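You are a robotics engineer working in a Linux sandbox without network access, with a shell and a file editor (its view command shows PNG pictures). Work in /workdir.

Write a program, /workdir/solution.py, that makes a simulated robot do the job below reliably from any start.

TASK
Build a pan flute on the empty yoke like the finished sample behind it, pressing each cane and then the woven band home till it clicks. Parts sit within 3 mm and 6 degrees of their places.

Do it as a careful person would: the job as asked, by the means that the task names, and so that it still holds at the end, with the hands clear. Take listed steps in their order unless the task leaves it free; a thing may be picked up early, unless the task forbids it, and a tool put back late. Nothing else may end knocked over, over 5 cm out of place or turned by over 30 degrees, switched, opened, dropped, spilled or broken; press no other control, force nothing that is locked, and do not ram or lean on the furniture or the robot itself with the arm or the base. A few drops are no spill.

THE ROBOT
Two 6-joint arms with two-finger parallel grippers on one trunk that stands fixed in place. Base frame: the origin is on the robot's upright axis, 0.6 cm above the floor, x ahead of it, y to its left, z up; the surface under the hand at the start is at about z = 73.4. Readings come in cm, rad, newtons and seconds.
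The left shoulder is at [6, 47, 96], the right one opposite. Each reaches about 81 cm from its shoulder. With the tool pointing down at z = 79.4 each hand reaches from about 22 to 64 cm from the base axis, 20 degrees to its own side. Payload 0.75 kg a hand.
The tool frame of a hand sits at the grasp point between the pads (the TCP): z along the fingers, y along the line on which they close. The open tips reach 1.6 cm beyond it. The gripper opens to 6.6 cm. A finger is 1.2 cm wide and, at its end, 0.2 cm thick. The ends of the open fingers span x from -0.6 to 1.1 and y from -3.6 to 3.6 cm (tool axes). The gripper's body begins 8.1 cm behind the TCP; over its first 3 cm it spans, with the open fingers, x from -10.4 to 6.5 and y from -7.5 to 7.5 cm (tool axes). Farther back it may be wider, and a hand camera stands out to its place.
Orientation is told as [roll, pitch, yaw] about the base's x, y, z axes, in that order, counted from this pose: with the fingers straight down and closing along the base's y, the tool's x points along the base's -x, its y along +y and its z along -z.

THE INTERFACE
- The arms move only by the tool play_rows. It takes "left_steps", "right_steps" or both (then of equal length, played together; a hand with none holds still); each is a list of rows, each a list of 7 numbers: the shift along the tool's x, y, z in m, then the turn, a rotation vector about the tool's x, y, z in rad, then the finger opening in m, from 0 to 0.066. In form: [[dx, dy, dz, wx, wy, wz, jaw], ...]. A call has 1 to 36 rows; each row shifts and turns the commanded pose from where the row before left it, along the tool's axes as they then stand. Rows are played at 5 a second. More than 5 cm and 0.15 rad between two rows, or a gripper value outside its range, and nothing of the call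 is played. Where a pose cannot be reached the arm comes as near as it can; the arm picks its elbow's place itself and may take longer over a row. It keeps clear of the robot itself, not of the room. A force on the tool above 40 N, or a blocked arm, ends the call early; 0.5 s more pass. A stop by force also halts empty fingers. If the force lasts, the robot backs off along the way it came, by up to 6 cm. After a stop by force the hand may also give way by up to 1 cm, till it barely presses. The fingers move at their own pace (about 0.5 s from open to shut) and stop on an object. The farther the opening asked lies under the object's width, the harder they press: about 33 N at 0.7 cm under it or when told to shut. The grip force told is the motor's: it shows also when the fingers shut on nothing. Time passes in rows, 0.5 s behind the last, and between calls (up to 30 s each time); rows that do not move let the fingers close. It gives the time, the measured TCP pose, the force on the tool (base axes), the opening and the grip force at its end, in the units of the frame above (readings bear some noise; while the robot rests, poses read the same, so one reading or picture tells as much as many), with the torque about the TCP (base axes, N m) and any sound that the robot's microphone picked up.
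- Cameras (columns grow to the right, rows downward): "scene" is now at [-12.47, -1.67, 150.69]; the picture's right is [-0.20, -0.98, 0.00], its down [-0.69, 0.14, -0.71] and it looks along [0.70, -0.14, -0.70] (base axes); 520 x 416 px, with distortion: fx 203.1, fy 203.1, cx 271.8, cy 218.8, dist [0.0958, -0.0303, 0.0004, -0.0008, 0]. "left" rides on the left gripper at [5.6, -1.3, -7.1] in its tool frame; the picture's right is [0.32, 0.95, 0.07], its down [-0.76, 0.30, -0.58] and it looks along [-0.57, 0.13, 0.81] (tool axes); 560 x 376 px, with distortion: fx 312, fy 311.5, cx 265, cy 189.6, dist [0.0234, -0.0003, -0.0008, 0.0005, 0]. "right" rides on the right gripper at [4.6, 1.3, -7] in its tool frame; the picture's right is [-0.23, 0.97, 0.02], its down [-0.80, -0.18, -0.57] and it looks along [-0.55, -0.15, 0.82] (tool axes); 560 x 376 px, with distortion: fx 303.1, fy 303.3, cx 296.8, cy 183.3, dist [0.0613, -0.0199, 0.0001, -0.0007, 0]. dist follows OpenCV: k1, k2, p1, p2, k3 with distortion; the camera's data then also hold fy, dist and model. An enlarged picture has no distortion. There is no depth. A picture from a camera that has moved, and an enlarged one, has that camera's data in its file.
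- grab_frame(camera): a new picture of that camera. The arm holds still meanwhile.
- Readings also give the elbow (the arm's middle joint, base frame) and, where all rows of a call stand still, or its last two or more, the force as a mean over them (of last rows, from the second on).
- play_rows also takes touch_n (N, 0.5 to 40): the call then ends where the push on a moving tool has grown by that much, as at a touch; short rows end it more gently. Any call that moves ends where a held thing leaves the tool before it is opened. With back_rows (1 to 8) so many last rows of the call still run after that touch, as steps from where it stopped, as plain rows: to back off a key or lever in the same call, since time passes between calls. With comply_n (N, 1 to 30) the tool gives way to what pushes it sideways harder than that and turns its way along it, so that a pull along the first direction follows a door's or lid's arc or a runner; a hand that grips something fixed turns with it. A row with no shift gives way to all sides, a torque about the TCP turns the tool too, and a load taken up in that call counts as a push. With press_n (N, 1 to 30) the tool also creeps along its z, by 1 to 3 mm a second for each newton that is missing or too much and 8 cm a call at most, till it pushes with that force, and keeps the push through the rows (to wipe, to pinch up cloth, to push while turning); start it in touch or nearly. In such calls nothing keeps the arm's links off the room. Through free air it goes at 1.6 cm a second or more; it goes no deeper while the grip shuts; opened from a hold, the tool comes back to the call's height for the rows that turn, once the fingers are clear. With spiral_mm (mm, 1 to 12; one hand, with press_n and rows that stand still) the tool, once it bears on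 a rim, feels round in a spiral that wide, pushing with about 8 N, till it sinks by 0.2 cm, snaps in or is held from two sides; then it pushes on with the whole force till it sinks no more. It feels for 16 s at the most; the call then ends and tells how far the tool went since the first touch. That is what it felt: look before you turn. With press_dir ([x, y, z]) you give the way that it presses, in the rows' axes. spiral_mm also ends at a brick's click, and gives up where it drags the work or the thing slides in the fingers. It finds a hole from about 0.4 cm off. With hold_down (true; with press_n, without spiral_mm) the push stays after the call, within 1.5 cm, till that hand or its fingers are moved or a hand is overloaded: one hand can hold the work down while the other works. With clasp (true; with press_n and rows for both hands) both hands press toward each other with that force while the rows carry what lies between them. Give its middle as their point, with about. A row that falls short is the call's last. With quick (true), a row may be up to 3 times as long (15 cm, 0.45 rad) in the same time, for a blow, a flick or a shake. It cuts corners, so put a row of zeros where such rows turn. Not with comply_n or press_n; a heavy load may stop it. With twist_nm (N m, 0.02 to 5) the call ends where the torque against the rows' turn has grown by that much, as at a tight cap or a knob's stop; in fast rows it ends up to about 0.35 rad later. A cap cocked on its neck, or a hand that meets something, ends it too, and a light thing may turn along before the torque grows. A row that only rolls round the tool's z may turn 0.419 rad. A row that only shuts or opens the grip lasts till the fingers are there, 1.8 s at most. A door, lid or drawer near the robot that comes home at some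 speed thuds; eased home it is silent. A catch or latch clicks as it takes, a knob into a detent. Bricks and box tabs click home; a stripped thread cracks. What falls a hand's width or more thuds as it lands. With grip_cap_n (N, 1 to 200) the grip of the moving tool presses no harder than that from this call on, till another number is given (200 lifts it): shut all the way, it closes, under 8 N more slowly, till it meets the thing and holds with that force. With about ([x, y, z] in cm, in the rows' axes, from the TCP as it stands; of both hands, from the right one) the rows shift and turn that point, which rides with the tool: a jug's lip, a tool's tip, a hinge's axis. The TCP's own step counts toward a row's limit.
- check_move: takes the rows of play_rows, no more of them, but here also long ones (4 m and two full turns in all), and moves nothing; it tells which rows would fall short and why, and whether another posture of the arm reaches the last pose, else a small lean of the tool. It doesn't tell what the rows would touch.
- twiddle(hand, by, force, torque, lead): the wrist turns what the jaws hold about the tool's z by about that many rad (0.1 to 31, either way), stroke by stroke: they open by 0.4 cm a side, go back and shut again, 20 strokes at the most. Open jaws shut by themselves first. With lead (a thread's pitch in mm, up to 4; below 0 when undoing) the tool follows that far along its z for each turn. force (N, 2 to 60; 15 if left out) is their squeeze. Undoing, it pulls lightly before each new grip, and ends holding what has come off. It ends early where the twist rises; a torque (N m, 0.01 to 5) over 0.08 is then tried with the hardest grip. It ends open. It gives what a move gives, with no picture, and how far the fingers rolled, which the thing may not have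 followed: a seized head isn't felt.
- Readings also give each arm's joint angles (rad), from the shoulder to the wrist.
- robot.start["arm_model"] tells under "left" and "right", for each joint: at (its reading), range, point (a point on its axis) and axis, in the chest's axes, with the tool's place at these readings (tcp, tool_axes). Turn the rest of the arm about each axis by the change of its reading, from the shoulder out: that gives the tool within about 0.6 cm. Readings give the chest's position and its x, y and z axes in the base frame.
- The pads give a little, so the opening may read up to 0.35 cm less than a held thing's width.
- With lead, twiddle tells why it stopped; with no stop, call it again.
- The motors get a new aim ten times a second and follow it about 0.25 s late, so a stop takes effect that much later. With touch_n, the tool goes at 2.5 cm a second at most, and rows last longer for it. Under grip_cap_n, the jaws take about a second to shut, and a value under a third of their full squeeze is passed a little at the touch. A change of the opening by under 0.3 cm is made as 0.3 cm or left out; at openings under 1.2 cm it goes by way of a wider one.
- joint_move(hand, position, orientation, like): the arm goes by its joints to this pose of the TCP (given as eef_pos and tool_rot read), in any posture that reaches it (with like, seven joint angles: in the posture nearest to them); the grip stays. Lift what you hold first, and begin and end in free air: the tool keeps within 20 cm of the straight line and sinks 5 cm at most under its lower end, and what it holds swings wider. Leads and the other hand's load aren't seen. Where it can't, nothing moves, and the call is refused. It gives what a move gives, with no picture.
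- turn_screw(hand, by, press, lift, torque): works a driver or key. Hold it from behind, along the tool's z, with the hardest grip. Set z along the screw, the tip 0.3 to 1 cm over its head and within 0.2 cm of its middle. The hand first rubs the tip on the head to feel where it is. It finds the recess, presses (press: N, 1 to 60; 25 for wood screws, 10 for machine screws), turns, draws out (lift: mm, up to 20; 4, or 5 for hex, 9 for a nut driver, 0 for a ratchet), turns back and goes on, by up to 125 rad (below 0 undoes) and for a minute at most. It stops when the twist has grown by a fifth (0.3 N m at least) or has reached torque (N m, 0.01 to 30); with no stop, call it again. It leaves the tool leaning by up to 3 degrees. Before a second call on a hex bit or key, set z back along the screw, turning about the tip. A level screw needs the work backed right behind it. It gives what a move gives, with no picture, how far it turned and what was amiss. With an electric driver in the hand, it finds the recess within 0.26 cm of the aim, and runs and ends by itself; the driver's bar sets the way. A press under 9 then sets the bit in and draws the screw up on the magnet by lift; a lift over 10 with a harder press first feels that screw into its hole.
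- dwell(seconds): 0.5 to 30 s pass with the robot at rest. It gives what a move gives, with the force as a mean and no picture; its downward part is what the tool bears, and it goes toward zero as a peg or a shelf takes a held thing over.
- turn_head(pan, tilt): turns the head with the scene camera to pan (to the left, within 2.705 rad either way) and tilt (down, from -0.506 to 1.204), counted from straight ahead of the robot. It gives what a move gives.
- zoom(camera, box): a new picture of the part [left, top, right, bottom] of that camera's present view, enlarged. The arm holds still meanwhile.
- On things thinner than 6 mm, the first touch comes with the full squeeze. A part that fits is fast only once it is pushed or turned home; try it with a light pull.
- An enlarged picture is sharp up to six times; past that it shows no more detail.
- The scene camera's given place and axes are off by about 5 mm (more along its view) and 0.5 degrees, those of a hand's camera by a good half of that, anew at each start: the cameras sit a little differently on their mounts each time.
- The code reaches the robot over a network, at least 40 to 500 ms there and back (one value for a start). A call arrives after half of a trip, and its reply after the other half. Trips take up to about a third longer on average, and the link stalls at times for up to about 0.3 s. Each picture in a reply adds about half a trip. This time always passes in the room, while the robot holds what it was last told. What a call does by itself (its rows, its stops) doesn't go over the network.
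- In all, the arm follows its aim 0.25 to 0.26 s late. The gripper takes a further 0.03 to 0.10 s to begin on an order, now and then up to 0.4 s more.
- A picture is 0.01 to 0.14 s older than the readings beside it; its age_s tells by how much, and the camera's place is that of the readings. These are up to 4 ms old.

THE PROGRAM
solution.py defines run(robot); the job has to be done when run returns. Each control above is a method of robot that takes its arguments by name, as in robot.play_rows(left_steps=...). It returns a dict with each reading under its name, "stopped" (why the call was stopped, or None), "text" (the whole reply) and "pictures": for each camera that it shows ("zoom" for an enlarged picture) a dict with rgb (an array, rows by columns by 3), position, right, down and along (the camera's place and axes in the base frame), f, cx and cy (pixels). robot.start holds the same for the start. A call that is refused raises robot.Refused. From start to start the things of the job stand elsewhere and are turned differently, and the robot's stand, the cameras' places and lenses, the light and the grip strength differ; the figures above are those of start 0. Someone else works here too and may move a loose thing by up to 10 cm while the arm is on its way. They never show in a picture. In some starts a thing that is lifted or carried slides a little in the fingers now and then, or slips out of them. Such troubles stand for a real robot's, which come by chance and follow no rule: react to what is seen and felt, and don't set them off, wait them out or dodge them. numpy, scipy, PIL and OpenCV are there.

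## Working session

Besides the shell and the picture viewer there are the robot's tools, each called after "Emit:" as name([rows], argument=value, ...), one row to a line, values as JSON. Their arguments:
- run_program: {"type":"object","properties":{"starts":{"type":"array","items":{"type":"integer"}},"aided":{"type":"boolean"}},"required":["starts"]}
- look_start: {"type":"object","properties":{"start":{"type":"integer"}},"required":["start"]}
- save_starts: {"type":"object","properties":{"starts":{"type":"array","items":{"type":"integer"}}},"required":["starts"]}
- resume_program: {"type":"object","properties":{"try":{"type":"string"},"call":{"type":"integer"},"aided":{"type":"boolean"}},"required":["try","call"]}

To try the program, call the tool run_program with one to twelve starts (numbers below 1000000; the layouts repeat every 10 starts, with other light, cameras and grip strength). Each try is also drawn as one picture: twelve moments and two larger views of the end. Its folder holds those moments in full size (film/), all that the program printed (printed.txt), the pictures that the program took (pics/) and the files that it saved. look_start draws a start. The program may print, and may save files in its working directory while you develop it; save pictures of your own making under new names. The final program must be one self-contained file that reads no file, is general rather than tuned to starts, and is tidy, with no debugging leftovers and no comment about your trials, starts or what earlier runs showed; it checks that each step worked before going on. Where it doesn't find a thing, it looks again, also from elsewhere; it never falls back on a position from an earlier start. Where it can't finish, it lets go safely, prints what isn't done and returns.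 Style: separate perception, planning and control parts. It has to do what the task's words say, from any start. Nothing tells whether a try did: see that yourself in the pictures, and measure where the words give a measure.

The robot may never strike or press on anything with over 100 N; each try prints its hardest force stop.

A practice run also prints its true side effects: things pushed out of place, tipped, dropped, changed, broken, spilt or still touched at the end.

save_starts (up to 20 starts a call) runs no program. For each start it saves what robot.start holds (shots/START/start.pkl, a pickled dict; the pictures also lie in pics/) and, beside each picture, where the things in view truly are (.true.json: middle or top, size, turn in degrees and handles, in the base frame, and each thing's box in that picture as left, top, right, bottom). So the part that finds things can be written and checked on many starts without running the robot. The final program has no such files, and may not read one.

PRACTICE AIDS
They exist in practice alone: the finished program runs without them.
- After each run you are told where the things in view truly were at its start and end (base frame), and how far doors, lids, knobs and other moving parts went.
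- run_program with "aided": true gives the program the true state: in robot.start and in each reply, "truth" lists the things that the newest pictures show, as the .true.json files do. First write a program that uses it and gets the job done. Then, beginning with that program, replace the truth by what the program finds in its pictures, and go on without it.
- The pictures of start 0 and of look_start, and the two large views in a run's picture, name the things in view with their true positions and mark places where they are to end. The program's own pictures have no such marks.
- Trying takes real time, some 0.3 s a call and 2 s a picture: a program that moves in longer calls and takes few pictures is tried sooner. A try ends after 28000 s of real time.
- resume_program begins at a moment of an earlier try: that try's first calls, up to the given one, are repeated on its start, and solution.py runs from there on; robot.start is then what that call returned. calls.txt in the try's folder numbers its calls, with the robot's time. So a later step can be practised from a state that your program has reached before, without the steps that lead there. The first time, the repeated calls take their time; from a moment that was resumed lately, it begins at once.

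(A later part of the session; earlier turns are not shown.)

```bash
cd /workdir && cat src/20_fit.py
```

```text
# ======================================================================================
# Perception: laying the edges of known shapes on pictures
# ======================================================================================

class View:
    """An undistorted picture with its camera.

    blind: marks the pixels that tell nothing; screens: the bodies that may hide others in it.
    """

    BINS = 12

    def __init__(self, picture):
        self.focal = np.array([picture["f"], picture.get("fy", picture["f"])], float)
        self.centre = np.array([picture["cx"], picture["cy"]], float)
        axes = np.column_stack([picture[axis] for axis in ("right", "down", "along")])
        self.frame = pose(picture["position"], spin(spin_of(axes)))
        self.rgb = np.asarray(picture["rgb"], np.float32)
        self.size = np.array(self.rgb.shape[1::-1])
        self.lens = np.array(picture.get("dist", np.zeros(5)), float)
        if self.lens.any():
            matrix = np.diag([*self.focal, 1.0])
            matrix[:2, 2] = self.centre
            maps = cv2.initUndistortRectifyMap(matrix, self.lens, None, matrix,
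                                               self.rgb.shape[1::-1], cv2.CV_32FC1)
            self.rgb = cv2.remap(self.rgb, *maps, cv2.INTER_CUBIC, borderMode=cv2.BORDER_REPLICATE)
        self.smooth = cv2.GaussianBlur(self.rgb, (0, 0), 0.9)
        self.slopes = [cv2.Scharr(self.smooth, -1, *order) / 32 for order in ((1, 0), (0, 1))]
        strength = np.sqrt((self.slopes[0] ** 2 + self.slopes[1] ** 2).sum(2))
        self.faint = float(np.clip(3.5 * np.percentile(strength, 35), 2.5, 7.0))
        self.blind, self.screens = np.zeros(self.rgb.shape[:2], np.uint8), []
        self._gaps = None

    @property
    def eye(self):
        return self.frame[:3, 3]

    def project(self, points):
        local = (points - self.eye) @ self.frame[:3, :3]
        return self.centre + self.focal * local[..., :2] / np.maximum(local[..., 2:], 0.3)

    def raw_pixels(self, points):
        """Where the points lie in the camera's own, distorted picture."""
        flat = np.clip((self.project(points) - self.centre) / self.focal, -1.4, 1.4)
        r2 = (flat ** 2).sum(-1, keepdims=True)
        return self.centre + self.focal * flat * (1 + self.lens[0] * r2 + self.lens[1] * r2 ** 2)

    def cells(self, pixels):
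        whole = np.clip(np.rint(pixels), 0, self.size - 1).astype(int)
        return whole[..., 1], whole[..., 0]

    def faces(self, points):
        return self.shows(self.project(points)) & ((points - self.eye) @ self.frame[:3, 2] > 2)

    def shows(self, pixels):
        inside = ((pixels > 3) & (pixels < self.size - 4)).all(-1)
        return inside & (self.blind[self.cells(pixels)] == 0)

    @staticmethod
    def sample(image, pixels):
        return cv2.remap(image, pixels.astype(np.float32), None, cv2.INTER_CUBIC)

    def edge_gaps(self):
        """For each direction, the distance of each pixel from an edge that runs that way."""
        if self._gaps is None:
            dx, dy = self.slopes
            xx, yy, xy = (dx * dx).sum(2), (dy * dy).sum(2), (dx * dy).sum(2)
            across, strength = 0.5 * np.arctan2(2 * xy, xx - yy), 50 * np.sqrt(xx + yy)
            edges = cv2.Canny(np.int16(strength * np.cos(across)), np.int16(strength * np.sin(across)),
                              50 * self.faint, 90 * self.faint, L2gradient=True) > 0
            edges &= self.blind == 0
            edges[[0, -1]] = edges[:, [0, -1]] = False
            runs = (np.abs(np.cos(across - k * np.pi / self.BINS)) < 0.3 for k in range(self.BINS))
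            self._gaps = np.array([cv2.distanceTransform(np.uint8(~(edges & run)), cv2.DIST_L2, 3)
                                   for run in runs])
            self._gaps[:, [0, -1]] = self._gaps[:, :, [0, -1]] = 99
        return self._gaps

    def edges_near(self, pixels, normals, reach):
        """Offset along each normal to the likeliest edge within reach, and how clear it is."""
        steps = np.arange(-np.ceil(reach) - 1, np.ceil(reach) + 1.1, 0.5)
        track = pixels[:, None] + steps[:, None] * normals[:, None]
        profile = np.linalg.norm(sum(self.sample(slope, track) * normals[:, None, [k]]
                                     for k, slope in enumerate(self.slopes)), axis=2)
        before, here, after = profile[:, :-2], profile[:, 1:-1], profile[:, 2:]
        peaks = (here >= before) & (here > after) & (here > self.faint)
        clarity = peaks * here / (here + self.faint)
        best = np.arange(len(pixels)), (clarity * np.exp(-(steps[1:-1] / reach) ** 2)).argmax(1)
        bend = np.minimum(before[best] - 2 * here[best] + after[best], -1e-6)
        fine = np.clip(0.25 * (before[best] - after[best]) / bend, -0.5, 0.5)
        return steps[1:-1][best[1]] + fine, clarity[best]


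class Doubt:
    """How far a pose may be off: the covariance of a shift and a turn about a pivot."""

    def __init__(self, pivot, shift, turn, axes=np.eye(3)):
        self.pivot = np.array(pivot, float)
        root = np.kron(np.eye(2), axes) * np.r_[np.ones(3) * shift, np.ones(3) * turn]
        self.spread = root @ root.T + 1e-10 * np.eye(6)

    def __add__(self, other):
        lever = np.eye(6)
        lever[:3, 3:] = skew(other.pivot - self.pivot)
        total = Doubt(self.pivot, 0, 0)
        total.spread = self.spread + lever @ other.spread @ lever.T
        return total

    def motion(self, step):
        return pose(step[:3]) @ turn_about(self.pivot, spin(step[3:]))


class Fit:
    """Finds the rigid motion that lays the edges of some bodies on those in the views.

    motion: what takes the bodies from where they were expected to where they are seen.
    counts, support: for each view, how many edge points show and what share was found.
    """

    def __init__(self, bodies, views, doubt, tries=4000):
        self.bodies, self.views, self.doubt = bodies, views, doubt
        starts = [np.zeros(6)] + (self._search(tries) if tries else [])
        rough = max((self._settle(step, (5, 3, 2)) for step in starts), key=lambda found: found[0])
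        self.score, self.step, self.support = self._settle(rough[1], (2.5, 1.8, 1.5))
        self.motion = doubt.motion(self.step)
        self.frame = self.motion @ bodies[0].frame
        self.counts = [len(self._visible(view, self.step)[0]) for view in views]

    def holds(self, share, count=40):
        """Whether that many edge points show, and that share of them was found."""
        return sum(self.counts) >= count and np.dot(self.support, self.counts) > share * sum(self.counts)

    def _visible(self, view, step):
        """Edge points and directions, before the motion, that the view shows after it."""
        motion = self.doubt.motion(step)
        moved = [body.at(motion @ body.frame) for body in self.bodies]
        outlines = [body.shape.outline(carry(inverse(body.frame), view.eye)) for body in moved]
        points = np.vstack([carry(body.frame, p) for body, (p, _) in zip(moved, outlines)])
        runs = np.vstack([t @ body.frame[:3, :3].T for body, (_, t) in zip(moved, outlines)])
        keep = view.faces(points)
        points, runs = points[keep], runs[keep]
        for body in moved + [screen for screen in view.screens if screen not in self.bodies]:
            keep = ~body.hides(points, view.eye)
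            points, runs = points[keep], runs[keep]
        return carry(inverse(motion), points), runs @ motion[:3, :3]

    def _search(self, tries):
        """A few distinct motions that fit roughly, by annealed random search."""
        random = np.random.default_rng(0)
        root = np.linalg.cholesky(self.doubt.spread)
        samples, stiffness = [], np.zeros((6, 6))
        for view in self.views:
            points, runs = self._visible(view, np.zeros(6))
            if len(points) < 8:
                continue
            _, normals, rates = self._linearise(view, points, runs, np.zeros(6))
            bins = np.rint(np.arctan2(-normals[:, 0], normals[:, 1]) / np.pi * View.BINS).astype(int) % View.BINS
            rare_first = np.argsort(random.random(len(bins)) * np.bincount(bins)[bins])
            pick = rare_first[:np.clip(len(bins) // 3, 60, 220)]
            samples.append((view, points[pick] - self.doubt.pivot, bins[pick]))
            stiffness += root.T @ rates[pick].T @ rates[pick] @ root / len(pick)
        if not samples:
            return []

        def merit(draws, blur):
            steps = draws @ root.T
            turns = spin(steps[:, 3:]).transpose(0, 2, 1)
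            total = -0.002 * (draws ** 2).sum(1)
            for view, arms, bins in samples:
                cells = view.cells(view.project(arms @ turns + self.doubt.pivot + steps[:, None, :3]))
                gaps = np.minimum(view.edge_gaps()[(bins, *cells)], 99)
                total += (1 / (1 + (gaps / blur) ** 2)).mean(1) / len(samples)
            return total

        def leaders(draws, blur, count):
            draws, kept = draws[np.argsort(-merit(draws, blur))], []
            while len(draws) and len(kept) < count:
                kept.append(draws[0])
                apart = draws - draws[0]
                draws = draws[((apart @ stiffness) * apart).sum(1) > blur ** 2]
            return np.array(kept)

        best = leaders(1.2 * random.normal(size=(tries, 6)), 5.0, 60)
        for reach, blur, count in ((4.0, 4.0, 30), (2.5, 3.0, 12), (1.3, 2.0, 4)):
            wobble = np.linalg.cholesky(np.linalg.inv(stiffness / reach ** 2 + 3 * np.eye(6)))
            draws = np.repeat(best, 1200 // len(best), axis=0)
            draws += random.normal(size=draws.shape) @ wobble.T
            best = leaders(np.vstack([best, draws]), blur, count)
        return list(best @ root.T)

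    def _linearise(self, view, points, runs, step):
        """Pixels and normals of edge points, and their travel per unit of further motion."""
        motion = self.doubt.motion(step)
        points, runs = carry(motion, points), runs @ motion[:3, :3].T
        pixels = view.project(points)
        normals = unit(view.project(points + 0.01 * runs) - pixels)[:, ::-1] * (-1, 1)
        rates = np.column_stack([((view.project(points + 1e-3 * axis) - pixels) * normals).sum(1)
                                 for axis in (X, Y, Z)]) / 1e-3
        arms = points - self.doubt.pivot - step[:3]
        return pixels, normals, np.hstack([rates, np.cross(arms, rates)])

    def _settle(self, step, reaches):
        """Robust least squares on the distances to the nearest edges."""
        prior = np.linalg.inv(self.doubt.spread)
        edges = [self._visible(view, step) for view in self.views]
        for reach in np.repeat(reaches, 3):
            stiffness, pull, support = prior.copy(), -prior @ step, []
            for view, (points, runs) in zip(self.views, edges):
                if len(points) < 8:
                    support.append(0.0)
                    continue
                pixels, normals, rates = self._linearise(view, points, runs, step)
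                offsets, clarity = view.edges_near(pixels, normals, reach)
                near = np.maximum(1 - (offsets / reach) ** 2, 0) * view.shows(pixels)
                weights = clarity * near ** 2
                stiffness += rates.T @ (weights[:, None] * rates)
                pull += rates.T @ (weights * offsets)
                support.append(float(np.mean(near * np.minimum(1.4 * clarity, 1))))
            change = np.linalg.solve(stiffness, pull)
            step = np.r_[step[:3] + change[:3], spin_of(spin(change[3:]) @ spin(step[3:]))]
        return np.mean(support) - 0.002 * step @ prior @ step, step, support


def score(fit):
    return fit.score
```

```bash
cd /workdir && cat src/30_see.py
```

```text
# ======================================================================================
# Perception: finding the things
# ======================================================================================

TABLE_ABOUT = 73.4
WORK_AREA = ((18.0, -66.0), (78.0, 66.0))
CELL = 0.5
WARMTH, REDNESS = np.array([1, 0, -1]), np.array([1, -1.5, 0.5])


class Trouble(Exception):
    """A step did not work."""


class Bench:
    """What is known about the things on the table, and from where the head sees them."""

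    def __init__(self):
        self.table, self.head = TABLE_ABOUT, None
        self.stand, self.yoke, self.racks = None, None, []
        self.canes = [Body(shape, None, name + " cane") for shape, name in zip(CANES, CANE_NAMES)]
        self.band = Body(BAND, None, "band")
        self.seated = []

    def things(self, but=()):
        return [body for body in (self.stand, self.yoke, *self.racks, *self.canes, self.band)
                if body is not None and body.frame is not None and body not in but]

    def loose(self):
        return [part for part in (*self.canes, self.band) if part not in self.seated]

    def seat(self, part):
        """The pose of a cane or of the band on the finished flute."""
        if part is self.band:
            return self.yoke.frame @ pose(BAND_SEAT * Z)
        return self.yoke.frame @ pose((HOLES[self.canes.index(part)], 0, CANE_SEAT))

    def gap(self, part):
        """How high a part is over its seat."""
        return part.frame[2, 3] - self.seat(part)[2, 3]

    def bears(self, part):
        """Whether a part would stay where it is without the hand."""
        return self.engaged(part) or part.corners[:, 2].min() < self.table + RACK_FLOOR + 0.6

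    def engaged(self, part):
        """Whether a part is so far on its way onto the yoke that it can only slide home."""
        place = inverse(self.seat(part)) @ part.frame
        return np.hypot(*place[:2, 3]) < 0.8 and place[2, 3] < 3.0 and place[2, 2] > np.cos(12 * DEG)


def corners(frame, low, high):
    return carry(frame, list(itertools.product(*zip(low, high))))


def girth(part):
    """The width of a cane or of the band between the jaws."""
    return BAND_WIDTH if part.shape is BAND else 2 * CANE_RADII[CANES.index(part.shape)]


def lying(cane):
    """The pose of a cane that lies along x on its collar and its top end, with its middle over the origin."""
    length = cane.shape.high[2]
    top = pose((length / 2, 0, girth(cane) / 2), spin((90 * DEG + 0.2 / (length - COLLAR_HIGH)) * Y))
    return top @ pose(-length * Z)


class Eyes:
    """Takes pictures and keeps the bench up to date. The head camera sets the frame."""

    def __init__(self, link, bench, arms):
        self.link, self.bench, self.arms = link, bench, arms
        self.whole = {name: View(picture) for name, picture in link.start["pictures"].items()}
        self.wood = None  # how much warmer in colour wood is than the table

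    def turn_head(self, pan, tilt):
        self.link.call("turn_head", pan=pan, tilt=tilt)
        self.whole["scene"] = View(self.link.call("grab_frame", camera="scene")["pictures"]["scene"])

    def _zoom(self, camera, points, margin):
        whole = self.whole[camera]
        padded = np.vstack([points + margin * axis for axis in (X, Y, Z, -X, -Y, -Z)])
        pixels = np.clip(whole.raw_pixels(padded), 0, whole.size)
        half = whole.size * np.clip((np.ptp(pixels, axis=0) / whole.size).max(), 1 / 6, 0.94) / 2
        middle = np.clip((pixels.min(0) + pixels.max(0)) / 2, half, whole.size - half)
        box = np.rint(np.r_[middle - half, middle + half]).astype(int).tolist()
        view = View(self.link.call("zoom", camera=camera, box=box)["pictures"]["zoom"])
        view.frame = whole.frame
        return view

    def _screens(self, viewer=None):
        return self.bench.things() + [body for arm in self.arms if arm is not viewer for body in arm.bodies()]

    def from_head(self, points, margin=2.0):
        view = self._zoom("scene", points, margin)
        view.screens = self._screens()
        return view

    def from_hand(self, arm, points=None, margin=1.0):
        """A picture from a hand's camera, all of it or round the points, with its fingers masked."""
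        self.whole[arm.name].frame = arm.hand @ arm.camera
        if points is None:
            view = View(self.link.call("grab_frame", camera=arm.name)["pictures"][arm.name])
            view.frame = arm.hand @ arm.camera
        else:
            view = self._zoom(arm.name, points, margin)
        for side in SIDES:
            for levels in itertools.pairwise(FINGER[:4, 0]):
                outline = view.project(carry(arm.hand, finger_points(arm.width, side, levels)))
                cv2.fillConvexPoly(view.blind, cv2.convexHull(np.int32(outline)), 1)
        view.blind, view.screens = cv2.dilate(view.blind, np.ones((9, 9), np.uint8)), self._screens(arm)
        return view

    def mount_camera(self, arm):
        """Corrects the camera's place on the hand by where it sees the open fingertips."""
        view = self.from_hand(arm)
        view.blind[:] = 0
        fit = Fit([Body(fingertip_shape(arm.width), arm.hand)], [view], Doubt(view.eye, 0.25, 0.3 * DEG))
        if fit.holds(0.65):
            arm.camera = inverse(fit.frame) @ view.frame

    def plan_view(self, height, look):
        """The work area from above, on a level that high over the table, in log colours less the table's.

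        What the known things hide is left blank.
        """
        (x0, y0), (x1, y1) = WORK_AREA
        grid = np.stack(np.meshgrid(np.arange(x0, x1, CELL), np.arange(y0, y1, CELL),
                                    [self.bench.table + height], indexing="ij"), -1)[:, :, 0]
        view, points = look(grid[::10, ::10].reshape(-1, 3)), grid.reshape(-1, 3)
        beneath = view.eye + (points - view.eye) * (view.eye[2] - self.bench.table) / (view.eye[2] - points[0, 2])
        hidden = np.any([~view.faces(points)] + [body.hides(beneath, view.eye) for body in view.screens], axis=0)
        bare = cv2.dilate(np.uint8(hidden).reshape(grid.shape[:2]), np.ones((3, 3), np.uint8)) == 0
        colours = np.log(np.maximum(view.sample(view.smooth, view.project(grid)), 0) + 10)
        return (colours - np.median(colours[bare], axis=0)) * bare[..., None]

    def bars(self, mask, length, width, count):
        """Level poses on the table of the bars of that size that fill the mask best."""
        reach = np.arange(-round(length / 2 / CELL) - 4, round(length / 2 / CELL) + 5) * CELL
        offsets = np.stack(np.meshgrid(reach, reach, indexing="ij"), -1)
        yaws, fills = np.arange(0, np.pi, 3 * DEG), []
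        for yaw in yaws:
            beyond = (np.abs(offsets @ spin(yaw * Z)[:2, :2]) - (length / 2, width / 2)).max(-1)
            inside, rim = np.clip(0.5 - beyond / CELL, 0, 1), (beyond > 0.5) & (beyond < 2)
            fills.append(cv2.filter2D(np.float32(mask), -1, inside / inside.sum() - 0.5 * rim / rim.sum()))
        fill, found = np.max(fills, axis=0), []
        places = np.moveaxis(np.indices(mask.shape), 0, -1) * CELL + WORK_AREA[0]
        while len(found) < count and fill.max() > 0.3:
            cell = np.unravel_index(fill.argmax(), fill.shape)
            axes = spin(yaws[np.argmax([one[cell] for one in fills])] * Z)
            found.append(pose((*places[cell], self.bench.table), axes))
            fill[(np.abs((places - places[cell]) @ axes[:2, :2]) < (0.7 * length, 0.9 * width)).all(-1)] = 0
        return found

    def _fixtures(self):
        """The fits of the stands and of the racks among the wooden bars, each with its view."""
        warmth, stands, racks = self.plan_view(1.5, self.from_head) @ WARMTH, [], []
        self.wood = np.percentile(warmth, 98.5)
        for guess in (bar for share in (0.4, 0.25, 0.55) for bar in self.bars(warmth > share * self.wood, 22, 7, 9)):
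            if any(np.linalg.norm((fit.frame - guess)[:3, 3]) < 12 for fit, _ in stands + racks):
                continue
            view = self.from_head(corners(guess, (-14, -4, 0), (14, 4, 12)), 3.0)
            doubt = Doubt(guess[:3, 3], (1.5, 1.0, 0.1), (0, 0, 3 * DEG), guess[:3, :3]) \
                + Doubt(guess[:3, 3], (0, 0, 1.5), 0.5 * DEG, align(Z, view.eye - guess[:3, 3]))
            fits = [Fit([Body(RACK, guess)], [view], doubt, tries=10000)]
            fits += [Fit([Body(STAND, frame), Body(YOKE, frame)], [view], doubt, tries=10000)
                     for frame in (guess, guess @ pose(axes=spin(np.pi * Z)))]
            best = max(fits, key=score)
            if best.holds(0.55):
                (racks if best is fits[0] else stands).append((best, view))
            if stands and len(racks) >= 2:
                break
        return stands, racks

    def find_fixtures(self):
        """Whether the yoke on its stand and the two racks are found. They level the head camera."""
        bench, (stands, racks) = self.bench, self._fixtures()
        if not stands or len(racks) < 2:
            return False
        fit, view = stands[0]
        level = turn_about(view.eye, align(fit.frame[:3, 2], Z))
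        self.whole["scene"].frame = level @ view.frame
        bench.stand, bench.yoke = Body(STAND, level @ fit.frame), Body(YOKE, level @ fit.frame)
        bench.table, bench.head, bench.racks = bench.stand.frame[2, 3], view.eye, []
        for fit, view in racks:
            view.frame, frame = level @ view.frame, level @ fit.frame
            sight = frame[:3, 3] - view.eye
            frame = pose(view.eye + sight * (bench.table - view.eye[2]) / sight[2],
                         align(frame[:3, 2], Z) @ frame[:3, :3])
            doubt = Doubt(frame[:3, 3], (0.2, 0.2, 0.05), (0.1 * DEG, 0.1 * DEG, DEG))
            bench.racks.append(Body(RACK, Fit([Body(RACK, frame)], [view], doubt, tries=0).frame))
        return True

    def find_racked(self, canes, look):
        """Whether all these canes are found in rack holes. They are told apart by their lengths."""
        others, fits = [body for body in self.bench.things(canes) if body in self.bench.canes], []
        for rack in self.bench.racks:
            view = look(corners(rack.frame, (-10, -2, 0), (10, 2, 17.5)), 2.0)
            for along in np.arange(-3, 4) * RACK_PITCH / 2:
                foot = carry(rack.frame, (along, 0, RACK_FLOOR))
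                if all(np.linalg.norm(other.frame[:3, 3] - foot) > 1.5 for other in others):
                    doubt = Doubt(foot, (0.1, 0.1, 0.03), (0.6 * DEG, 0.6 * DEG, 0))
                    fits.append([Fit([cane.at(pose(foot))], [view], doubt, tries=0) for cane in canes])
        merits = np.array([[(fit.support[0] - 0.45) * fit.counts[0] for fit in row] for row in fits])
        for hole, k in zip(*linear_sum_assignment(-np.maximum(merits, 0))):
            canes[k].frame = fits[hole][k].frame if fits[hole][k].holds(0.5) else None
        return all(cane.frame is not None for cane in canes)

    def _at_rest(self, part, shift):
        """The doubt about a part. One that lies flat may have been pushed along its length."""
        along = 0 if self.bench.engaged(part) else 2.5 * (1 - abs(part.axis[2]))
        return Doubt(part.middle, (shift, shift, shift + along), DEG, align(Z, part.axis))

    def find_again(self, part, look):
        """Finds a part close to where it was, or else forgets its place."""
        fit = Fit([part], [look(part.corners, 3.0)], self._at_rest(part, 0.2), 10000)
        part.frame = fit.frame if fit.holds(0.6) and np.linalg.norm(fit.step[:3]) < 1.0 else None

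    def find_lost(self, part, look):
        """Whether a part is found in a rack, on the table or on the yoke."""
        return (part in self.bench.canes and self.find_racked([part], look)
                or self.find_on_table(part, look) or self.find_on_yoke(part, look))

    def find_on_yoke(self, part, look):
        """Whether a part is found at its seat or stuck above it."""
        guess = raised(self.bench.seat(part), 0.5)
        view = look(part.at(guess).corners, 3.0)
        fit = Fit([part.at(guess)], [view], Doubt(guess[:3, 3], (0.05, 0.05, 1.0), DEG))
        part.frame = fit.frame if fit.holds(0.62) else None
        return part.frame is not None

    def _resting(self, part, bar, eye):
        """Poses in which a part would look like this bar on the table, each with its doubt."""
        for turn in (0, np.pi):
            level = bar @ pose(axes=spin(turn * Z))
            if part is self.bench.band:
                yield level, Doubt(bar[:3, 3], (0.7, 0.7, 0.08), (0.2 * DEG, 0.2 * DEG, 3 * DEG))
            else:
                yield level @ lying(part), Doubt(bar[:3, 3], (1.2, 0.5, 0.08), (0, DEG, 4 * DEG), bar[:3, :3])
        if part is not self.bench.band:
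            foot = bar[:3, 3] + (eye - bar[:3, 3]) * (1, 1, 0) * (part.shape.high[2] / 2 - 1) / (eye[2] - bar[2, 3])
            yield pose(foot), Doubt(foot, (1.2, 1.2, 0.05), (0.3 * DEG, 0.3 * DEG, 0))

    def find_on_table(self, part, look):
        """Whether a part is found anywhere on the bare table."""
        if part is self.bench.band:
            redness = self.plan_view(BAND_HEIGHT, look) @ REDNESS
            mask = redness > 0.5 * np.percentile(redness, 99.8)
        else:
            mask = self.plan_view(1.0, look) @ WARMTH > 0.6 * self.wood
        for bar in self.bars(mask, np.max(part.shape.high - part.shape.low), girth(part), 4):
            view = look(corners(bar, (-10, -2, 0), (10, 2, 2)), 3.0)
            fit = max((Fit([part.at(guess)], [view], doubt) for guess, doubt in self._resting(part, bar, view.eye)),
                      key=score)
            if fit.holds(0.6):
                part.frame = fit.frame
                return True
        return False

    def find_hand(self, arm, tries=3000, but=()):
        """Corrects where the hand is by how its camera sees the bench. Gives the view, and if that worked."""
        view = self.from_hand(arm)
        fit = Fit(self.bench.things(but), [view], arm.linkage.doubt(arm.q), tries)
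        if fit.holds(0.52, 100):
            arm.seen_at(inverse(fit.motion) @ arm.hand)
            view.frame = arm.hand @ arm.camera
        return view, fit.holds(0.52, 100)

    def sight(self, arm, part):
        """Finds a part from the hand that is about to take or press it."""
        view, found = self.find_hand(arm, but=[part])
        fit = Fit([part], [view], self._at_rest(part, 0.2 if found else 0.4), 10000)
        if not fit.holds(0.5) or np.linalg.norm(fit.step[:3]) > 1.5:
            raise Trouble(f"the {part.name} is not where it was")
        part.frame = fit.frame

    def _register(self, view):
        """The fit of the flute, as far as it is built, in a view. The stand helps out while there is little of it."""
        bench = self.bench
        bodies = [bench.yoke, *bench.seated] + [bench.stand] * (len(bench.seated) < 2)
        fit = Fit(bodies, [view], Doubt(bench.yoke.middle, 0.1, 0.2 * DEG), tries=0)
        if fit.holds(0.68):
            return fit
        return max(fit, Fit(bodies, [view], Doubt(bench.yoke.middle, 0.3, 1.5 * DEG), 10000), key=score)

    def yoke_views(self, watcher, points):
        """Pictures round the points and the yoke from the head and from a hand, both set right by the flute."""
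        views = [self.from_head(np.vstack([points, self.bench.yoke.corners])), self.from_hand(watcher, points, 1.2)]
        fits = [self._register(view) for view in views]
        if fits[0].holds(0.6) and np.linalg.norm(fits[0].step * (1, 1, 1, 15, 15, 15)) > 0.8:
            for body in (self.bench.yoke, *self.bench.seated):
                body.frame = fits[0].motion @ body.frame
            raise Trouble("the yoke has shifted on its stand")
        for view, fit in zip(views, fits):
            view.frame = inverse(fit.motion) @ view.frame
        watcher.seen_at(views[1].frame @ inverse(watcher.camera))
        return views

    def watch(self, arm, watcher=None, carried=False):
        """Finds how the load sits in the hand, from the head and, at the yoke, from the other hand too.

        A load that has just been carried may have slid far, so it is sought more widely.
        """
        part = arm.load
        if watcher:
            views = self.yoke_views(watcher, np.vstack([part.corners, part.at(self.bench.seat(part)).corners]))
        else:
            views = [self.from_head(part.corners)]
        fit, pinch = None, carry(arm.hand, PINCH)
        for scale, tries in ((1, 3000), (3, 20000), (8, 40000)):
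            slide = scale * np.array([(0.3, 0.05, 0.3), (0.4 * DEG, 2.5 * DEG, 0.4 * DEG)])
            wider = Fit([part], views, Doubt(pinch, *slide, arm.hand[:3, :3]) + arm.linkage.doubt(arm.q), tries)
            pinched = part.at(wider.frame).distance([pinch])[0] < 0.5
            if fit is None or pinched and wider.score > fit.score + 0.03:
                fit = wider
            if fit.holds(0.56) and not carried:
                break
        if not fit.holds(0.5):
            raise Trouble(f"the {part.name} is not seen in the hand")
        part.frame, arm.held = fit.frame, inverse(arm.hand) @ fit.frame

    def inspect(self, part, watcher):
        """Finds a part that was left on the yoke, and tells whether it sits in its place."""
        seat = part.frame = self.bench.seat(part)
        views = self.yoke_views(watcher, part.corners)
        fit = max((Fit([part], views, Doubt(seat[:3, 3], (0.05, 0.05, rise), (0.3 * DEG, DEG, 0.1 * DEG), seat[:3, :3]))
                   for rise in (0.15, 1.5)), key=score)
        if not fit.holds(0.5):
            raise Trouble(f"the {part.name} is not seen on the yoke")
        part.frame = fit.frame
        return np.abs(fit.step[:3]).max() < SEAT_GAP and np.linalg.norm(fit.step[3:]) < SEAT_TILT
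```

```bash
cd /workdir && cat src/40_kin.py src/50_plan.py
```

```text
# ======================================================================================
# Planning: the arms' kinematics
# ======================================================================================

JOINTS = [0, 1, 3, 4, 5, 6]  # the third of the seven readings is a fixed joint
TOOL_DOWN = np.diag([-1.0, 1.0, -1.0])


def turn_onto(axis, a, b):
    """The angle about the axis that takes a toward b."""
    return np.arctan2(axis @ np.cross(a, b), a @ b - (a @ axis) * (b @ axis))


class Linkage:
    """One arm: waist, shoulder, elbow and a wrist whose three axes meet in a point.

    flaws: the errors of the six joints' zeros, then the shift and the turn of the arm's foot.
    """

    def __init__(self, model, chest):
        self.flaws, self.foot = np.zeros(12), np.eye(4)
        self.flaw_spread = np.diag(np.repeat((0.012, 0.04, 0.8, 0.006), 3) ** 2)
        self.limits = np.array(model["range"])[JOINTS]
        self.points = carry(chest, np.array(model["point"])[JOINTS])
        self.axes = unit(np.array(model["axis"])[JOINTS]) @ chest[:3, :3].T
        self.tool = chest @ pose(model["tcp"], spin(spin_of(np.transpose(model["tool_axes"]))))
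        self.tool, self.points, self.axes = self.links(-np.array(model["at"])[JOINTS])
        self.shoulder = self.points[1]

    def links(self, q):
        """The tool's pose, and a point on each joint's axis and its direction."""
        motion, points, axes = self.foot, [], []
        for point, axis, turn in zip(self.points, self.axes, spin(self.axes * (q + self.flaws[:6])[:, None])):
            points.append(carry(motion, point))
            axes.append(motion[:3, :3] @ axis)
            motion = motion @ turn_about(point, turn)
        return motion @ self.tool, np.array(points), np.array(axes)

    def forward(self, q):
        return self.links(q)[0]

    def jacobian(self, q):
        tool, points, axes = self.links(q)
        return np.vstack([np.cross(axes, tool[:3, 3] - points).T, axes.T])

    def posture(self, tool):
        """The joint angles for this pose with the elbow up and the wrist bent forward, or None."""
        axes, upper, fore = self.axes, self.points[2] - self.shoulder, self.points[4] - self.points[2]
        motion = inverse(self.foot) @ tool @ inverse(self.tool)
        wrist = carry(motion, self.points[4]) - self.shoulder
        lengths = np.linalg.norm([upper, fore], axis=1)
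        cosine = (wrist @ wrist - lengths @ lengths) / (2 * lengths.prod())
        if abs(cosine) >= 1:
            return None
        waist = turn_onto(axes[0], X, wrist)
        elbow = turn_onto(axes[2], fore, upper) + np.arccos(cosine)
        lift = turn_onto(axes[1], upper + spin(axes[2] * elbow) @ fore, spin(-axes[0] * waist) @ wrist)
        first, second, third = spin(axes[:3] * [[waist], [lift], [elbow]])
        rest = (first @ second @ third).T @ motion[:3, :3]
        roll = turn_onto(axes[3], np.cross(axes[4], self.tool[:3, 2]), rest @ self.tool[:3, 2])
        rest = spin(-axes[3] * roll) @ rest
        bend = turn_onto(axes[4], axes[5], rest @ axes[5])
        twist = turn_onto(axes[5], axes[4], spin(-axes[4] * bend) @ rest @ axes[4])
        q = np.array([waist, lift, elbow, roll, bend, twist]) - self.flaws[:6]
        if self.leeway(q) <= 0:
            return None
        return q + np.linalg.solve(self.jacobian(q), offset(self.forward(q), tool))

    def leeway(self, q):
        """How far the posture is from a joint's stop, a straight elbow or a straight wrist."""
        return min((q - self.limits[:, 0]).min(), (self.limits[:, 1] - q).min(),
                   q[2] - 0.38, q[4] - 0.15)

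    def _flaw_rates(self, q):
        lever = np.eye(6)
        lever[:3, 3:] = skew(self.shoulder - self.forward(q)[:3, 3])
        return np.hstack([self.jacobian(q), lever])

    def doubt(self, q):
        """How far the tool may be from where this model puts it."""
        doubt, rates = Doubt(self.forward(q)[:3, 3], 0.18, 0.4 * DEG), self._flaw_rates(q)
        doubt.spread += rates @ self.flaw_spread @ rates.T
        return doubt

    def learn(self, q, tool):
        """A Kalman update of the flaws by where the tool was seen in this posture."""
        rates = self._flaw_rates(q)
        gain = self.flaw_spread @ rates.T @ np.linalg.inv(self.doubt(q).spread)
        self.flaws += gain @ offset(self.forward(q), tool)
        self.flaw_spread -= gain @ rates @ self.flaw_spread
        self.foot = pose(self.flaws[6:9]) @ turn_about(self.shoulder, spin(self.flaws[9:]))


# ======================================================================================
# Planning: grips, viewpoints and routes
# ======================================================================================

STAND_OFF, LIFT, AMPLE = 5.0, 4.5, 4.0
GRIP_ROOM, RELEASE_ROOM = 2.0, 0.7
ASTRIDE = 2.1  # an opening that passes the canes and still meets the band


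def hold_at(point, lean, heading=0.0, pinch=PINCH):
    """A hand that pinches the point with level jaws, leaning back from upright, its camera below."""
    return pose(point, spin(heading * Z) @ spin(-lean * Y) @ TOOL_DOWN) @ pose(-pinch)


def lies(frame):
    return abs(frame[2, 2]) < 0.7


class Planner:
    """Chooses poses by a rating that is 1 with ample room and 0 at a touch or a joint's stop."""

    def __init__(self, bench, arms):
        self.bench, self.arms = bench, arms

    def clearance(self, arm, q, jaw, things, load=None, table=True):
        """The least gap from the arm in this posture to the table and the things."""
        tool, joints, _ = arm.linkage.links(q)
        hand = Body(arm.shape(jaw), tool @ arm.error)
        balls = [(carry(hand.frame, hand.shape.points), 0.04 * np.linalg.norm(hand.shape.points - TIP, axis=1)),
                 (np.linspace(joints[2], joints[4], 9), 4.5)]
        if load:
            balls.append(load.at(hand.frame @ arm.held).spine())
        points = np.vstack([centres for centres, _ in balls])
        radii = np.concatenate([np.broadcast_to(radius, len(centres)) for centres, radius in balls])
        gap = (points[:, 2] - radii).min() - self.bench.table if table else AMPLE
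        for body in things:
            size = np.linalg.norm(body.shape.high - body.shape.low) / 2
            near = np.linalg.norm(points - body.middle, axis=1) < size + radii + min(gap, AMPLE)
            if near.any():
                spine, radius = body.spine()
                gap = min(gap, (body.distance(points[near]) - radii[near]).min())
                if radius < 1.2:
                    gap = min(gap, hand.distance(spine).min() - radius + 0.2)
        return min(gap, AMPLE)

    def rate(self, arm, hands, jaw, but=(), floor=0.0):
        """The worst rating of these poses of the hand; it gives up once that is under the floor."""
        postures, rating = [], 1.0
        for hand in hands:
            postures.append(arm.posture(hand))
            rating = -1.0 if postures[-1] is None else min(rating, arm.linkage.leeway(postures[-1]) / 0.35)
            if rating <= floor:
                return rating
        for q in postures:
            rating = min(rating, self.clearance(arm, q, jaw, self.bench.things(but)) / 0.8)
            if rating <= floor:
                break
        return rating

    @staticmethod
    def hidden(part, eye, screens):
        """The share of the part that the screens hide from the eye."""
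        points = carry(part.frame, part.shape.outline(carry(inverse(part.frame), eye))[0][::9])
        return np.any([screen.hides(points, eye) for screen in screens], axis=0).mean()

    def turns(self, part, frame):
        """The poses of a part that cannot be told from this one."""
        if part is self.bench.band:
            return [frame]
        if lies(frame):
            across = unit(np.cross(Z, frame[:3, 2]))
            axes, turns = np.column_stack([np.cross(across, frame[:3, 2]), across, frame[:3, 2]]), (0, 10, -10, 20, -20)
        else:
            axes, turns = align(Z, frame[:3, 2]) @ self.bench.yoke.frame[:3, :3], range(0, 360, 10)
        return [pose(frame[:3, 3], axes @ spin(turn * DEG * Z)) for turn in turns]

    def holds(self, part, frame):
        """Poses of a hand on the part that rests so, in the part's frame, the most favoured first."""
        if part is self.bench.band:
            return [hold_at((side * x, 0, 1.15), lean * DEG, (side > 0) * np.pi, PINCH + 0.15 * Z)
                    for x in (3.0, 5.0, 7.0, 8.5, 0.0) for lean in (35, 42, 25, 47, 5) for side in SIDES]
        heights = sorted({min(height, part.shape.high[2] - 1.2) for height in (7.8, 10.5)})
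        if lies(frame):
            return [hold_at(height * Z, lean * DEG, 0, PINCH + 0.3 * Z)
                    for height in heights + [5.5, 2.0] for lean in (70, 60, 80, 52, 92, 105, 120, 132)]
        return [hold_at(height * Z, lean * DEG) for height in heights for lean in (60, 70, 50)]

    def taking(self, arm, part, frame, hold):
        """The best pose of the hand to take the part there by this hold, with its rating."""
        best = 0.0, None
        for turned in self.turns(part, frame):
            hand = turned @ hold
            hands = [raised(hand, 0.45), hand @ pose(-STAND_OFF * Z), raised(hand, 5)]
            rating = self.rate(arm, hands, girth(part) + GRIP_ROOM, [part], best[0])
            if rating > best[0]:
                hidden = self.hidden(part.at(frame), (hands[1] @ arm.camera)[:3, 3], self.bench.things([part]))
                rating *= (1 - 0.03 * np.abs(arm.posture(hands[0])[3])) * (1 - 0.8 * hidden)
                best = max(best, (rating, hand), key=lambda option: option[0])
        return best

    def placing(self, arm, part, frame, hold, start):
        """The best turn of the part to bring it down there from the start posture, with its rating."""
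        best = 0.0, None
        threaded = part is self.bench.band and frame[2, 3] > self.bench.table + YOKE_TOP
        for turned in self.turns(part, frame):
            hand = turned @ hold
            hands = [raised(hand, rise) for rise in ((0, 6, 14) if threaded else (0.45, 6))]
            rating = self.rate(arm, hands + [hand @ pose(-3 * Z)], girth(part) + RELEASE_ROOM, [part], best[0])
            if rating > best[0]:
                hidden = self.hidden(part.at(frame), self.bench.head, [Body(arm.shape(girth(part)), hand)])
                rating *= (1 - 0.5 * hidden) * (1 - 0.03 * np.abs(arm.posture(hands[0]) - start).max())
                best = max(best, (rating, turned), key=lambda option: option[0])
        return best

    def transfer(self, arm, part, source, goal, enough=0.6):
        """The hand's pose to take the part at the source so that it can go to the goal, rated."""
        best = 0.0, None
        for hold in self.holds(part, source):
            rating, hand = self.taking(arm, part, source, hold)
            if rating > best[0]:
                rating = min(rating, self.placing(arm, part, goal, hold, arm.posture(raised(hand, 0.45)))[0])
                best = max(best, (rating, hand), key=lambda option: option[0])
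            if best[0] > enough:
                break
        return best

    def pressing(self, arm, part, jaw):
        """The best pose to push a part down, on a cane's top or on the band astride a cane, with its rating."""
        best, axes = (0.0, None), self.bench.yoke.frame[:3, :3]
        spots, step = (HOLES[1:-1], 180) if part is self.bench.band else ((0,), 10)
        for x, lean, heading in itertools.product(spots, (45, 60, 30, 70), range(0, 360, step)):
            hand = pose(carry(part.frame, (x, 0, part.shape.high[2])), axes) @ hold_at(0, lean * DEG, heading * DEG, TIP)
            hands = [raised(hand, rise) for rise in (0.9, 3.0)]
            rating = self.rate(arm, hands, jaw, floor=best[0])
            if rating > best[0]:
                rating *= (1 - 0.03 * np.abs(arm.posture(hands[0]) - arm.q).max()) * (1 - 0.12 * abs(x))
                best = max(best, (rating, hand), key=lambda option: option[0])
        return best

    def way_out(self, arm, hand, way):
        """The first pose from this one on along that way in which the load and the shut fingers are clear."""
        for _ in range(8):
            q, onward = arm.posture(hand), pose(2 * way) @ hand
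            if q is None or arm.posture(onward) is None \
                    or self.clearance(arm, q, 0.0, self.bench.things([arm.load]), arm.load) > 0.7:
                break
            hand = onward
        return hand

    def free_spots(self, part):
        """Poses for the part on the bare table before the yoke, where both arms may reach it."""
        stand = self.bench.stand.frame
        if part is self.bench.band:
            rests = [pose(axes=spin(turn * DEG * Z)) for turn in (0, 30, -30, 60, -60, 90, -90)]
        else:
            rests = [np.eye(4)] + [pose(axes=spin(turn * DEG * Z)) @ lying(part) for turn in (-45, -135)]
        for rest, ahead, aside in itertools.product(rests, (-14, -19), (0, 8, -8, 16, -16)):
            spot = part.at(pose(carry(stand, ahead * Y) * (1, 0.4, 1) + aside * Y, stand[:3, :3]) @ rest)
            if min(body.distance(spot.spine()[0]).min() for body in self.bench.things([part])) > 5:
                yield spot.frame

    def set_aside(self, arm):
        """A free spot where the load can be put down by the present grip."""
        for spot in self.free_spots(arm.load):
            if self.placing(arm, arm.load, spot, inverse(arm.held), arm.q)[0] > 0.1:
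                return spot
        raise Trouble(f"there is no place to put the {arm.load.name} down")

    def relay(self, builder, part):
        """An arm, its pose to take the part, and a spot where the builder can take it in turn."""
        best = 0.0, None
        for spot in self.free_spots(part):
            onward = self.transfer(builder, part, spot, self.bench.seat(part))[0]
            for arm in self.arms if onward > best[0] else ():
                rating, hand = self.transfer(arm, part, part.frame, spot)
                best = max(best, (min(rating, onward), (arm, hand, spot)), key=lambda option: option[0])
                if rating > 0.5 and onward > 0.2:
                    return best
        return best

    def outlooks(self, arm):
        """Unlike postures, well above the bench, in which the hand's camera sees the fixtures."""
        stand = self.bench.stand
        for lean, heading, aside in ((10, 10, 20), (20, 60, 10), (50, 75, 10), (45, 5, 15),
                                     (30, 30, 25), (55, 40, 5), (5, 40, 27), (40, 90, 20)):
            target = carry(stand.frame, (-arm.side * aside, 0, 9))
            camera = hold_at(target, lean * DEG, -arm.side * heading * DEG) @ arm.camera
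            for away in range(22, 45, 4):
                q = arm.posture(pose(target - away * camera[:3, 2], camera[:3, :3]) @ inverse(arm.camera))
                if q is not None and arm.linkage.leeway(q) > 0.15 \
                        and self.clearance(arm, q, OPEN, self.bench.things()) >= AMPLE:
                    yield q
                    break

    def viewpoint(self, arm, point):
        """A posture in which the hand's camera sees the point on the yoke from low and aside."""
        best, yoke = (0.0, None), self.bench.yoke
        marks = np.vstack([yoke.spine()[0] + height * Z for height in (0, 7, 14)])
        for aside, away, rise in itertools.product((36, 44, 28), (27, 32, 23), (20, 28)):
            along = yoke.frame[:3, :3] @ spin(-arm.side * aside * DEG * Z) @ spin(-rise * DEG * X) @ Y
            right = unit(np.cross(Z, along))
            camera = pose(point - away * along, np.column_stack([right, np.cross(along, right), along]))
            hand = camera @ inverse(arm.camera)
            q = arm.posture(hand)
            if q is not None:
                rating = min(1.0, arm.linkage.leeway(q) / 0.2, self.clearance(arm, q, OPEN, self.bench.things()) / 3)
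                rating /= 1 + 3 * Body(arm.shape(OPEN), hand).hides(marks, self.bench.head).mean()
                best = max(best, (rating, q), key=lambda option: round(option[0], 1))
        if best[1] is None:
            raise Trouble("there is no place to watch the yoke from")
        return best[1]

    def route(self, arm, goal):
        """Postures that lead to the goal clear of everything, or None."""
        things = self.bench.things([arm.load])
        things += [body for other in self.arms if other is not arm for body in other.bodies()]

        def gap(q):
            return self.clearance(arm, q, arm.width, things, arm.load)

        ends = [(arm.linkage.forward(q)[:3, 3], gap(q)) for q in (arm.q, goal)]

        def clear(q, margin):
            place = arm.linkage.forward(q)[:3, 3]
            need = min(margin, *(room - 0.5 + margin * np.linalg.norm(place - end) / 12 for end, room in ends))
            return (q > arm.linkage.limits[:, 0]).all() and gap(q) > need

        lifts = [np.array([0, -up - back, 2 * back, 0, 0, 0]) for up in (0, 0.12, 0.25, 0.45) for back in (0, 0.2)]
        detours = sorted(itertools.product(lifts, lifts), key=lambda pair: np.abs(pair).sum())
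        for margin, (first, last) in itertools.product((2.0, 0.8), detours):
            path = [arm.q + first, goal + last, goal]
            if ends[1][1] > 0 and all(clear(q, margin) for q in arm.paced(path, 1 + margin)):
                return path
        return None
```

```bash
cd /workdir && cat src/60_arm.py
```

```text
# ======================================================================================
# Control: one arm
# ======================================================================================

class Link:
    """Passes calls on to the robot. clicks: the parts heard to snap home, less those heard to pop off."""

    def __init__(self, robot):
        self.robot, self.start, self.clicks = robot, robot.start, 0

    def call(self, control, **arguments):
        try:
            reply = getattr(self.robot, control)(**arguments)
        except self.robot.Refused as refusal:
            raise Trouble(f"{control} was refused: {refusal}") from refusal
        for sounds in re.findall("heard:(.*)", reply["text"]):
            self.clicks += sounds.count("snap") + sounds.count("click") - sounds.count("pop")
        return reply


class Arm:
    """Drives one soft arm along joint paths and keeps count of its commanded posture, the aim.

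    error: the hand's true pose in the frame of the tool as read; held: the load's pose in the hand;
    drag: to which side friction holds each joint back, from -1 to 1.
    """

    STIFFNESS = np.array([60, 240, 230, 75, 80, 15]) * 100.0  # N cm / rad

    def __init__(self, link, name):
        start = link.start
        self.link, self.name, self.side = link, name, 1 if name == "left" else -1
        chest = pose(start["chest position"], np.transpose(start["chest axes"]))
        self.nominal, self.linkage = (Linkage(start["arm_model"][name], chest) for _ in range(2))
        self.rest = self.linkage.posture(pose(self.linkage.shoulder + (30, 0, 8), TOOL_DOWN))
        self.jaw, self.load, self.held, self.error = OPEN, None, None, np.eye(4)
        self.read(start)
        self.aim, self.drag = self.q + self.sag(self.q), np.zeros(6)
        turn = Rotation.from_euler("xyz", start[name + "_tool_rot"]).as_matrix()
        self.camera = inverse(pose(start[name + "_eef_pos"], turn @ TOOL_DOWN)) @ View(start["pictures"][name]).frame

    @property
    def hand(self):
        return self.linkage.forward(self.q) @ self.error

    def seen_at(self, hand):
        self.error = inverse(self.linkage.forward(self.q)) @ hand

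    def posture(self, hand):
        return self.linkage.posture(hand @ inverse(self.error))

    def shape(self, jaw):
        return hand_shape(round(jaw, 1), tuple(carry(self.camera, -1.1 * Z).round(1)))

    def bodies(self):
        joints = self.linkage.links(self.q)[1]
        return [Body(self.shape(self.width), self.hand),
                Body(FOREARM, pose(joints[2], align(Z, joints[4] - joints[2])))]

    def read(self, reply):
        self.q = np.array(reply[self.name + "_joint angles"])[JOINTS]
        self.width = reply[self.name + "_grip_width"]
        if self.load and self.holds(self.load):
            self.load.frame = self.hand @ self.held
        elif self.load:
            self.load.frame, self.load = None, None

    def holds(self, part):
        return -0.8 < self.width - girth(part) < 0.45

    def sag(self, q):
        """How far the aim has to lie beyond a posture to bear the arm's weight."""
        tool, points, _ = self.linkage.links(q)
        out = unit((points[4] - points[1]) * (1, 1, 0))
        elbow, hand = (points[2] - points[1]) @ out, (0.8 * points[4] + 0.2 * tool[:3, 3] - points[2]) @ out
        return np.array([0, -0.00055 * elbow - 0.00035 * hand, -0.00038 * hand, 0, 0, 0])

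    def lag(self, q):
        """How far friction keeps each moving joint behind the aim."""
        return np.array([0.0048, 0.001, 0.003, 0.0025, 0.002, 0.004]) + 0.58 * np.abs(self.sag(q))

    def play(self, aims):
        """Sends the aim through these postures, one to a row."""
        rows, load = [], self.load
        for a, b in itertools.pairwise([self.aim, *aims]):
            between = np.linspace(a, b, int(self.span(a, b) / 4.4) + 2)
            for before, after in itertools.pairwise(map(self.nominal.forward, between)):
                step = inverse(before) @ after
                rows.append(np.r_[step[:3, 3] / 100, spin_of(step[:3, :3]), self.jaw / 100].tolist())
        self.aim = aims[-1]
        for first in range(0, len(rows), 36):
            reply = self.link.call("play_rows", **{self.name + "_steps": rows[first:first + 36]})
            self.read(reply)
            if reply["stopped"]:
                self.aim, self.drag = self.q + self.sag(self.q), np.zeros(6)
                raise Trouble(f"the {self.name} arm stopped: {reply['stopped']}")
        if self.load is not load:
            raise Trouble(f"the {load.name} slipped out")

    def span(self, a, b):
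        """The length of the way between two postures, with turns counted as travel."""
        rates = np.array([self.linkage.jacobian(q) @ (b - a) for q in (a, (a + b) / 2, b)])
        return max(np.linalg.norm(rates[:, :3], axis=1).max(), 30 * np.linalg.norm(rates[:, 3:], axis=1).max(),
                   20 * np.abs(b - a).max(), 1e-6)

    def paced(self, postures, pace):
        """The path from here through these postures, cut into steps that ease in and out."""
        corners = np.array([self.q, *postures])
        marks = np.cumsum([0.0] + [self.span(a, b) for a, b in itertools.pairwise(corners)])
        count = int(np.ceil(marks[-1] / pace)) + 2
        speeds = np.minimum(np.minimum(np.arange(count), np.arange(count)[::-1]) + 1, 3)
        stops = np.cumsum(speeds) / speeds.sum() * marks[-1]
        return list(np.column_stack([np.interp(stops, marks, joint) for joint in corners.T]))

    def steps(self, postures):
        """Goes through these postures, leading each joint by its sag and its friction."""
        bias, aims = self.aim - self.q - self.sag(self.q) - self.lag(self.q) * self.drag, []
        for before, q in itertools.pairwise([self.q, *postures]):
            self.drag = np.clip(self.drag + (q - before) / 0.001, -1, 1)
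            aims.append(q + self.sag(q) + self.lag(q) * self.drag + bias)
        self.play(aims)

    def follow(self, postures, pace=3.5):
        self.steps(self.paced(postures, pace))

    def line_to(self, hand):
        """Postures along the straight way of the hand to this pose."""
        step = inverse(self.hand) @ hand
        shares = np.linspace(0, 1, int(np.linalg.norm(step[:3, 3]) / 1.2) + 2)[1:]
        postures = [self.posture(self.hand @ pose(share * step[:3, 3], spin(share * spin_of(step[:3, :3]))))
                    for share in shares]
        if postures[-1] is None:
            raise Trouble(f"the {self.name} arm cannot reach there")
        return [q for q in postures if q is not None]

    def slide(self, hand, pace=1.2):
        self.follow(self.line_to(hand), pace)

    def settle(self, hand, within=0.17):
        """Slides to the pose, and again while it is missed."""
        for _ in range(4):
            self.slide(hand)
            if np.linalg.norm((hand - self.hand)[:3, 3]) < within:
                break

    def urge(self, hand, push, sways):
        """Bears upward from this pose with that force, and outward with each of the sways in turn."""
        q = self.line_to(hand)[-1]
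        out = unit((hand[:3, 3] - self.linkage.shoulder) * (1, 1, 0))
        yields = self.linkage.jacobian(q)[:3] / self.STIFFNESS
        self.play([q + self.sag(q) + (push * Z + sway * out) @ yields for sway in sways])

    def relax(self):
        self.drag = np.zeros(6)
        self.play(np.linspace(self.aim, self.q + self.sag(self.q), 3)[1:])

    def lift(self):
        """Lifts the load straight up, clear of a rack."""
        start = self.hand
        for height in (1.4, 2.8, LIFT):
            self.slide(raised(start, height))
            if self.hand[2, 3] - start[2, 3] < height - 0.7:
                return self.draw_out(start)

    def draw_out(self, start):
        """Lets a load that sits tight creep out under a pull that the grip can bear."""
        for patience in range(70):
            before = self.hand[2, 3]
            self.urge(raised(start, before - start[2, 3]), 21, np.zeros(min(4 + 3 * patience, 36)))
            if self.hand[2, 3] - start[2, 3] > LIFT - 0.7:
                break
        free = self.hand[2, 3] - before > 0.6
        self.relax()
        if not free:
            self.held = inverse(self.hand) @ start @ self.held
            raise Trouble(f"the {self.load.name} is stuck")

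    def press(self, clicks, travel, most):
        """Pushes straight down, ever harder and at last rocking, till that many clicks are counted."""
        start, sunk, push = self.hand, 0.0, 9
        while self.link.clicks < clicks and sunk < travel and push <= most:
            self.urge(raised(start, -sunk), -push, (0, 0, 0) if push < 17 else (0, 7, 7, -7, -7, 0))
            gain, sunk = start[2, 3] - self.hand[2, 3] - sunk, start[2, 3] - self.hand[2, 3]
            push += 4 * (gain < 0.3)

    def reset_aim(self):
        """Sets the aim anew by the robot's own joint move, which takes an absolute pose."""
        aim = self.q + self.sag(self.q)
        tool = self.nominal.forward(aim)
        angles = Rotation.from_matrix(tool[:3, :3] @ TOOL_DOWN).as_euler("xyz")
        self.read(self.link.call("joint_move", hand=self.name, position=tool[:3, 3].tolist(),
                                 orientation=angles.tolist(), like=np.insert(aim, 2, 0).tolist()))
        self.aim, self.drag = aim, np.zeros(6)

    def grip(self, jaw):
        self.jaw = min(jaw, OPEN)
        self.play([self.aim] * 2)
```

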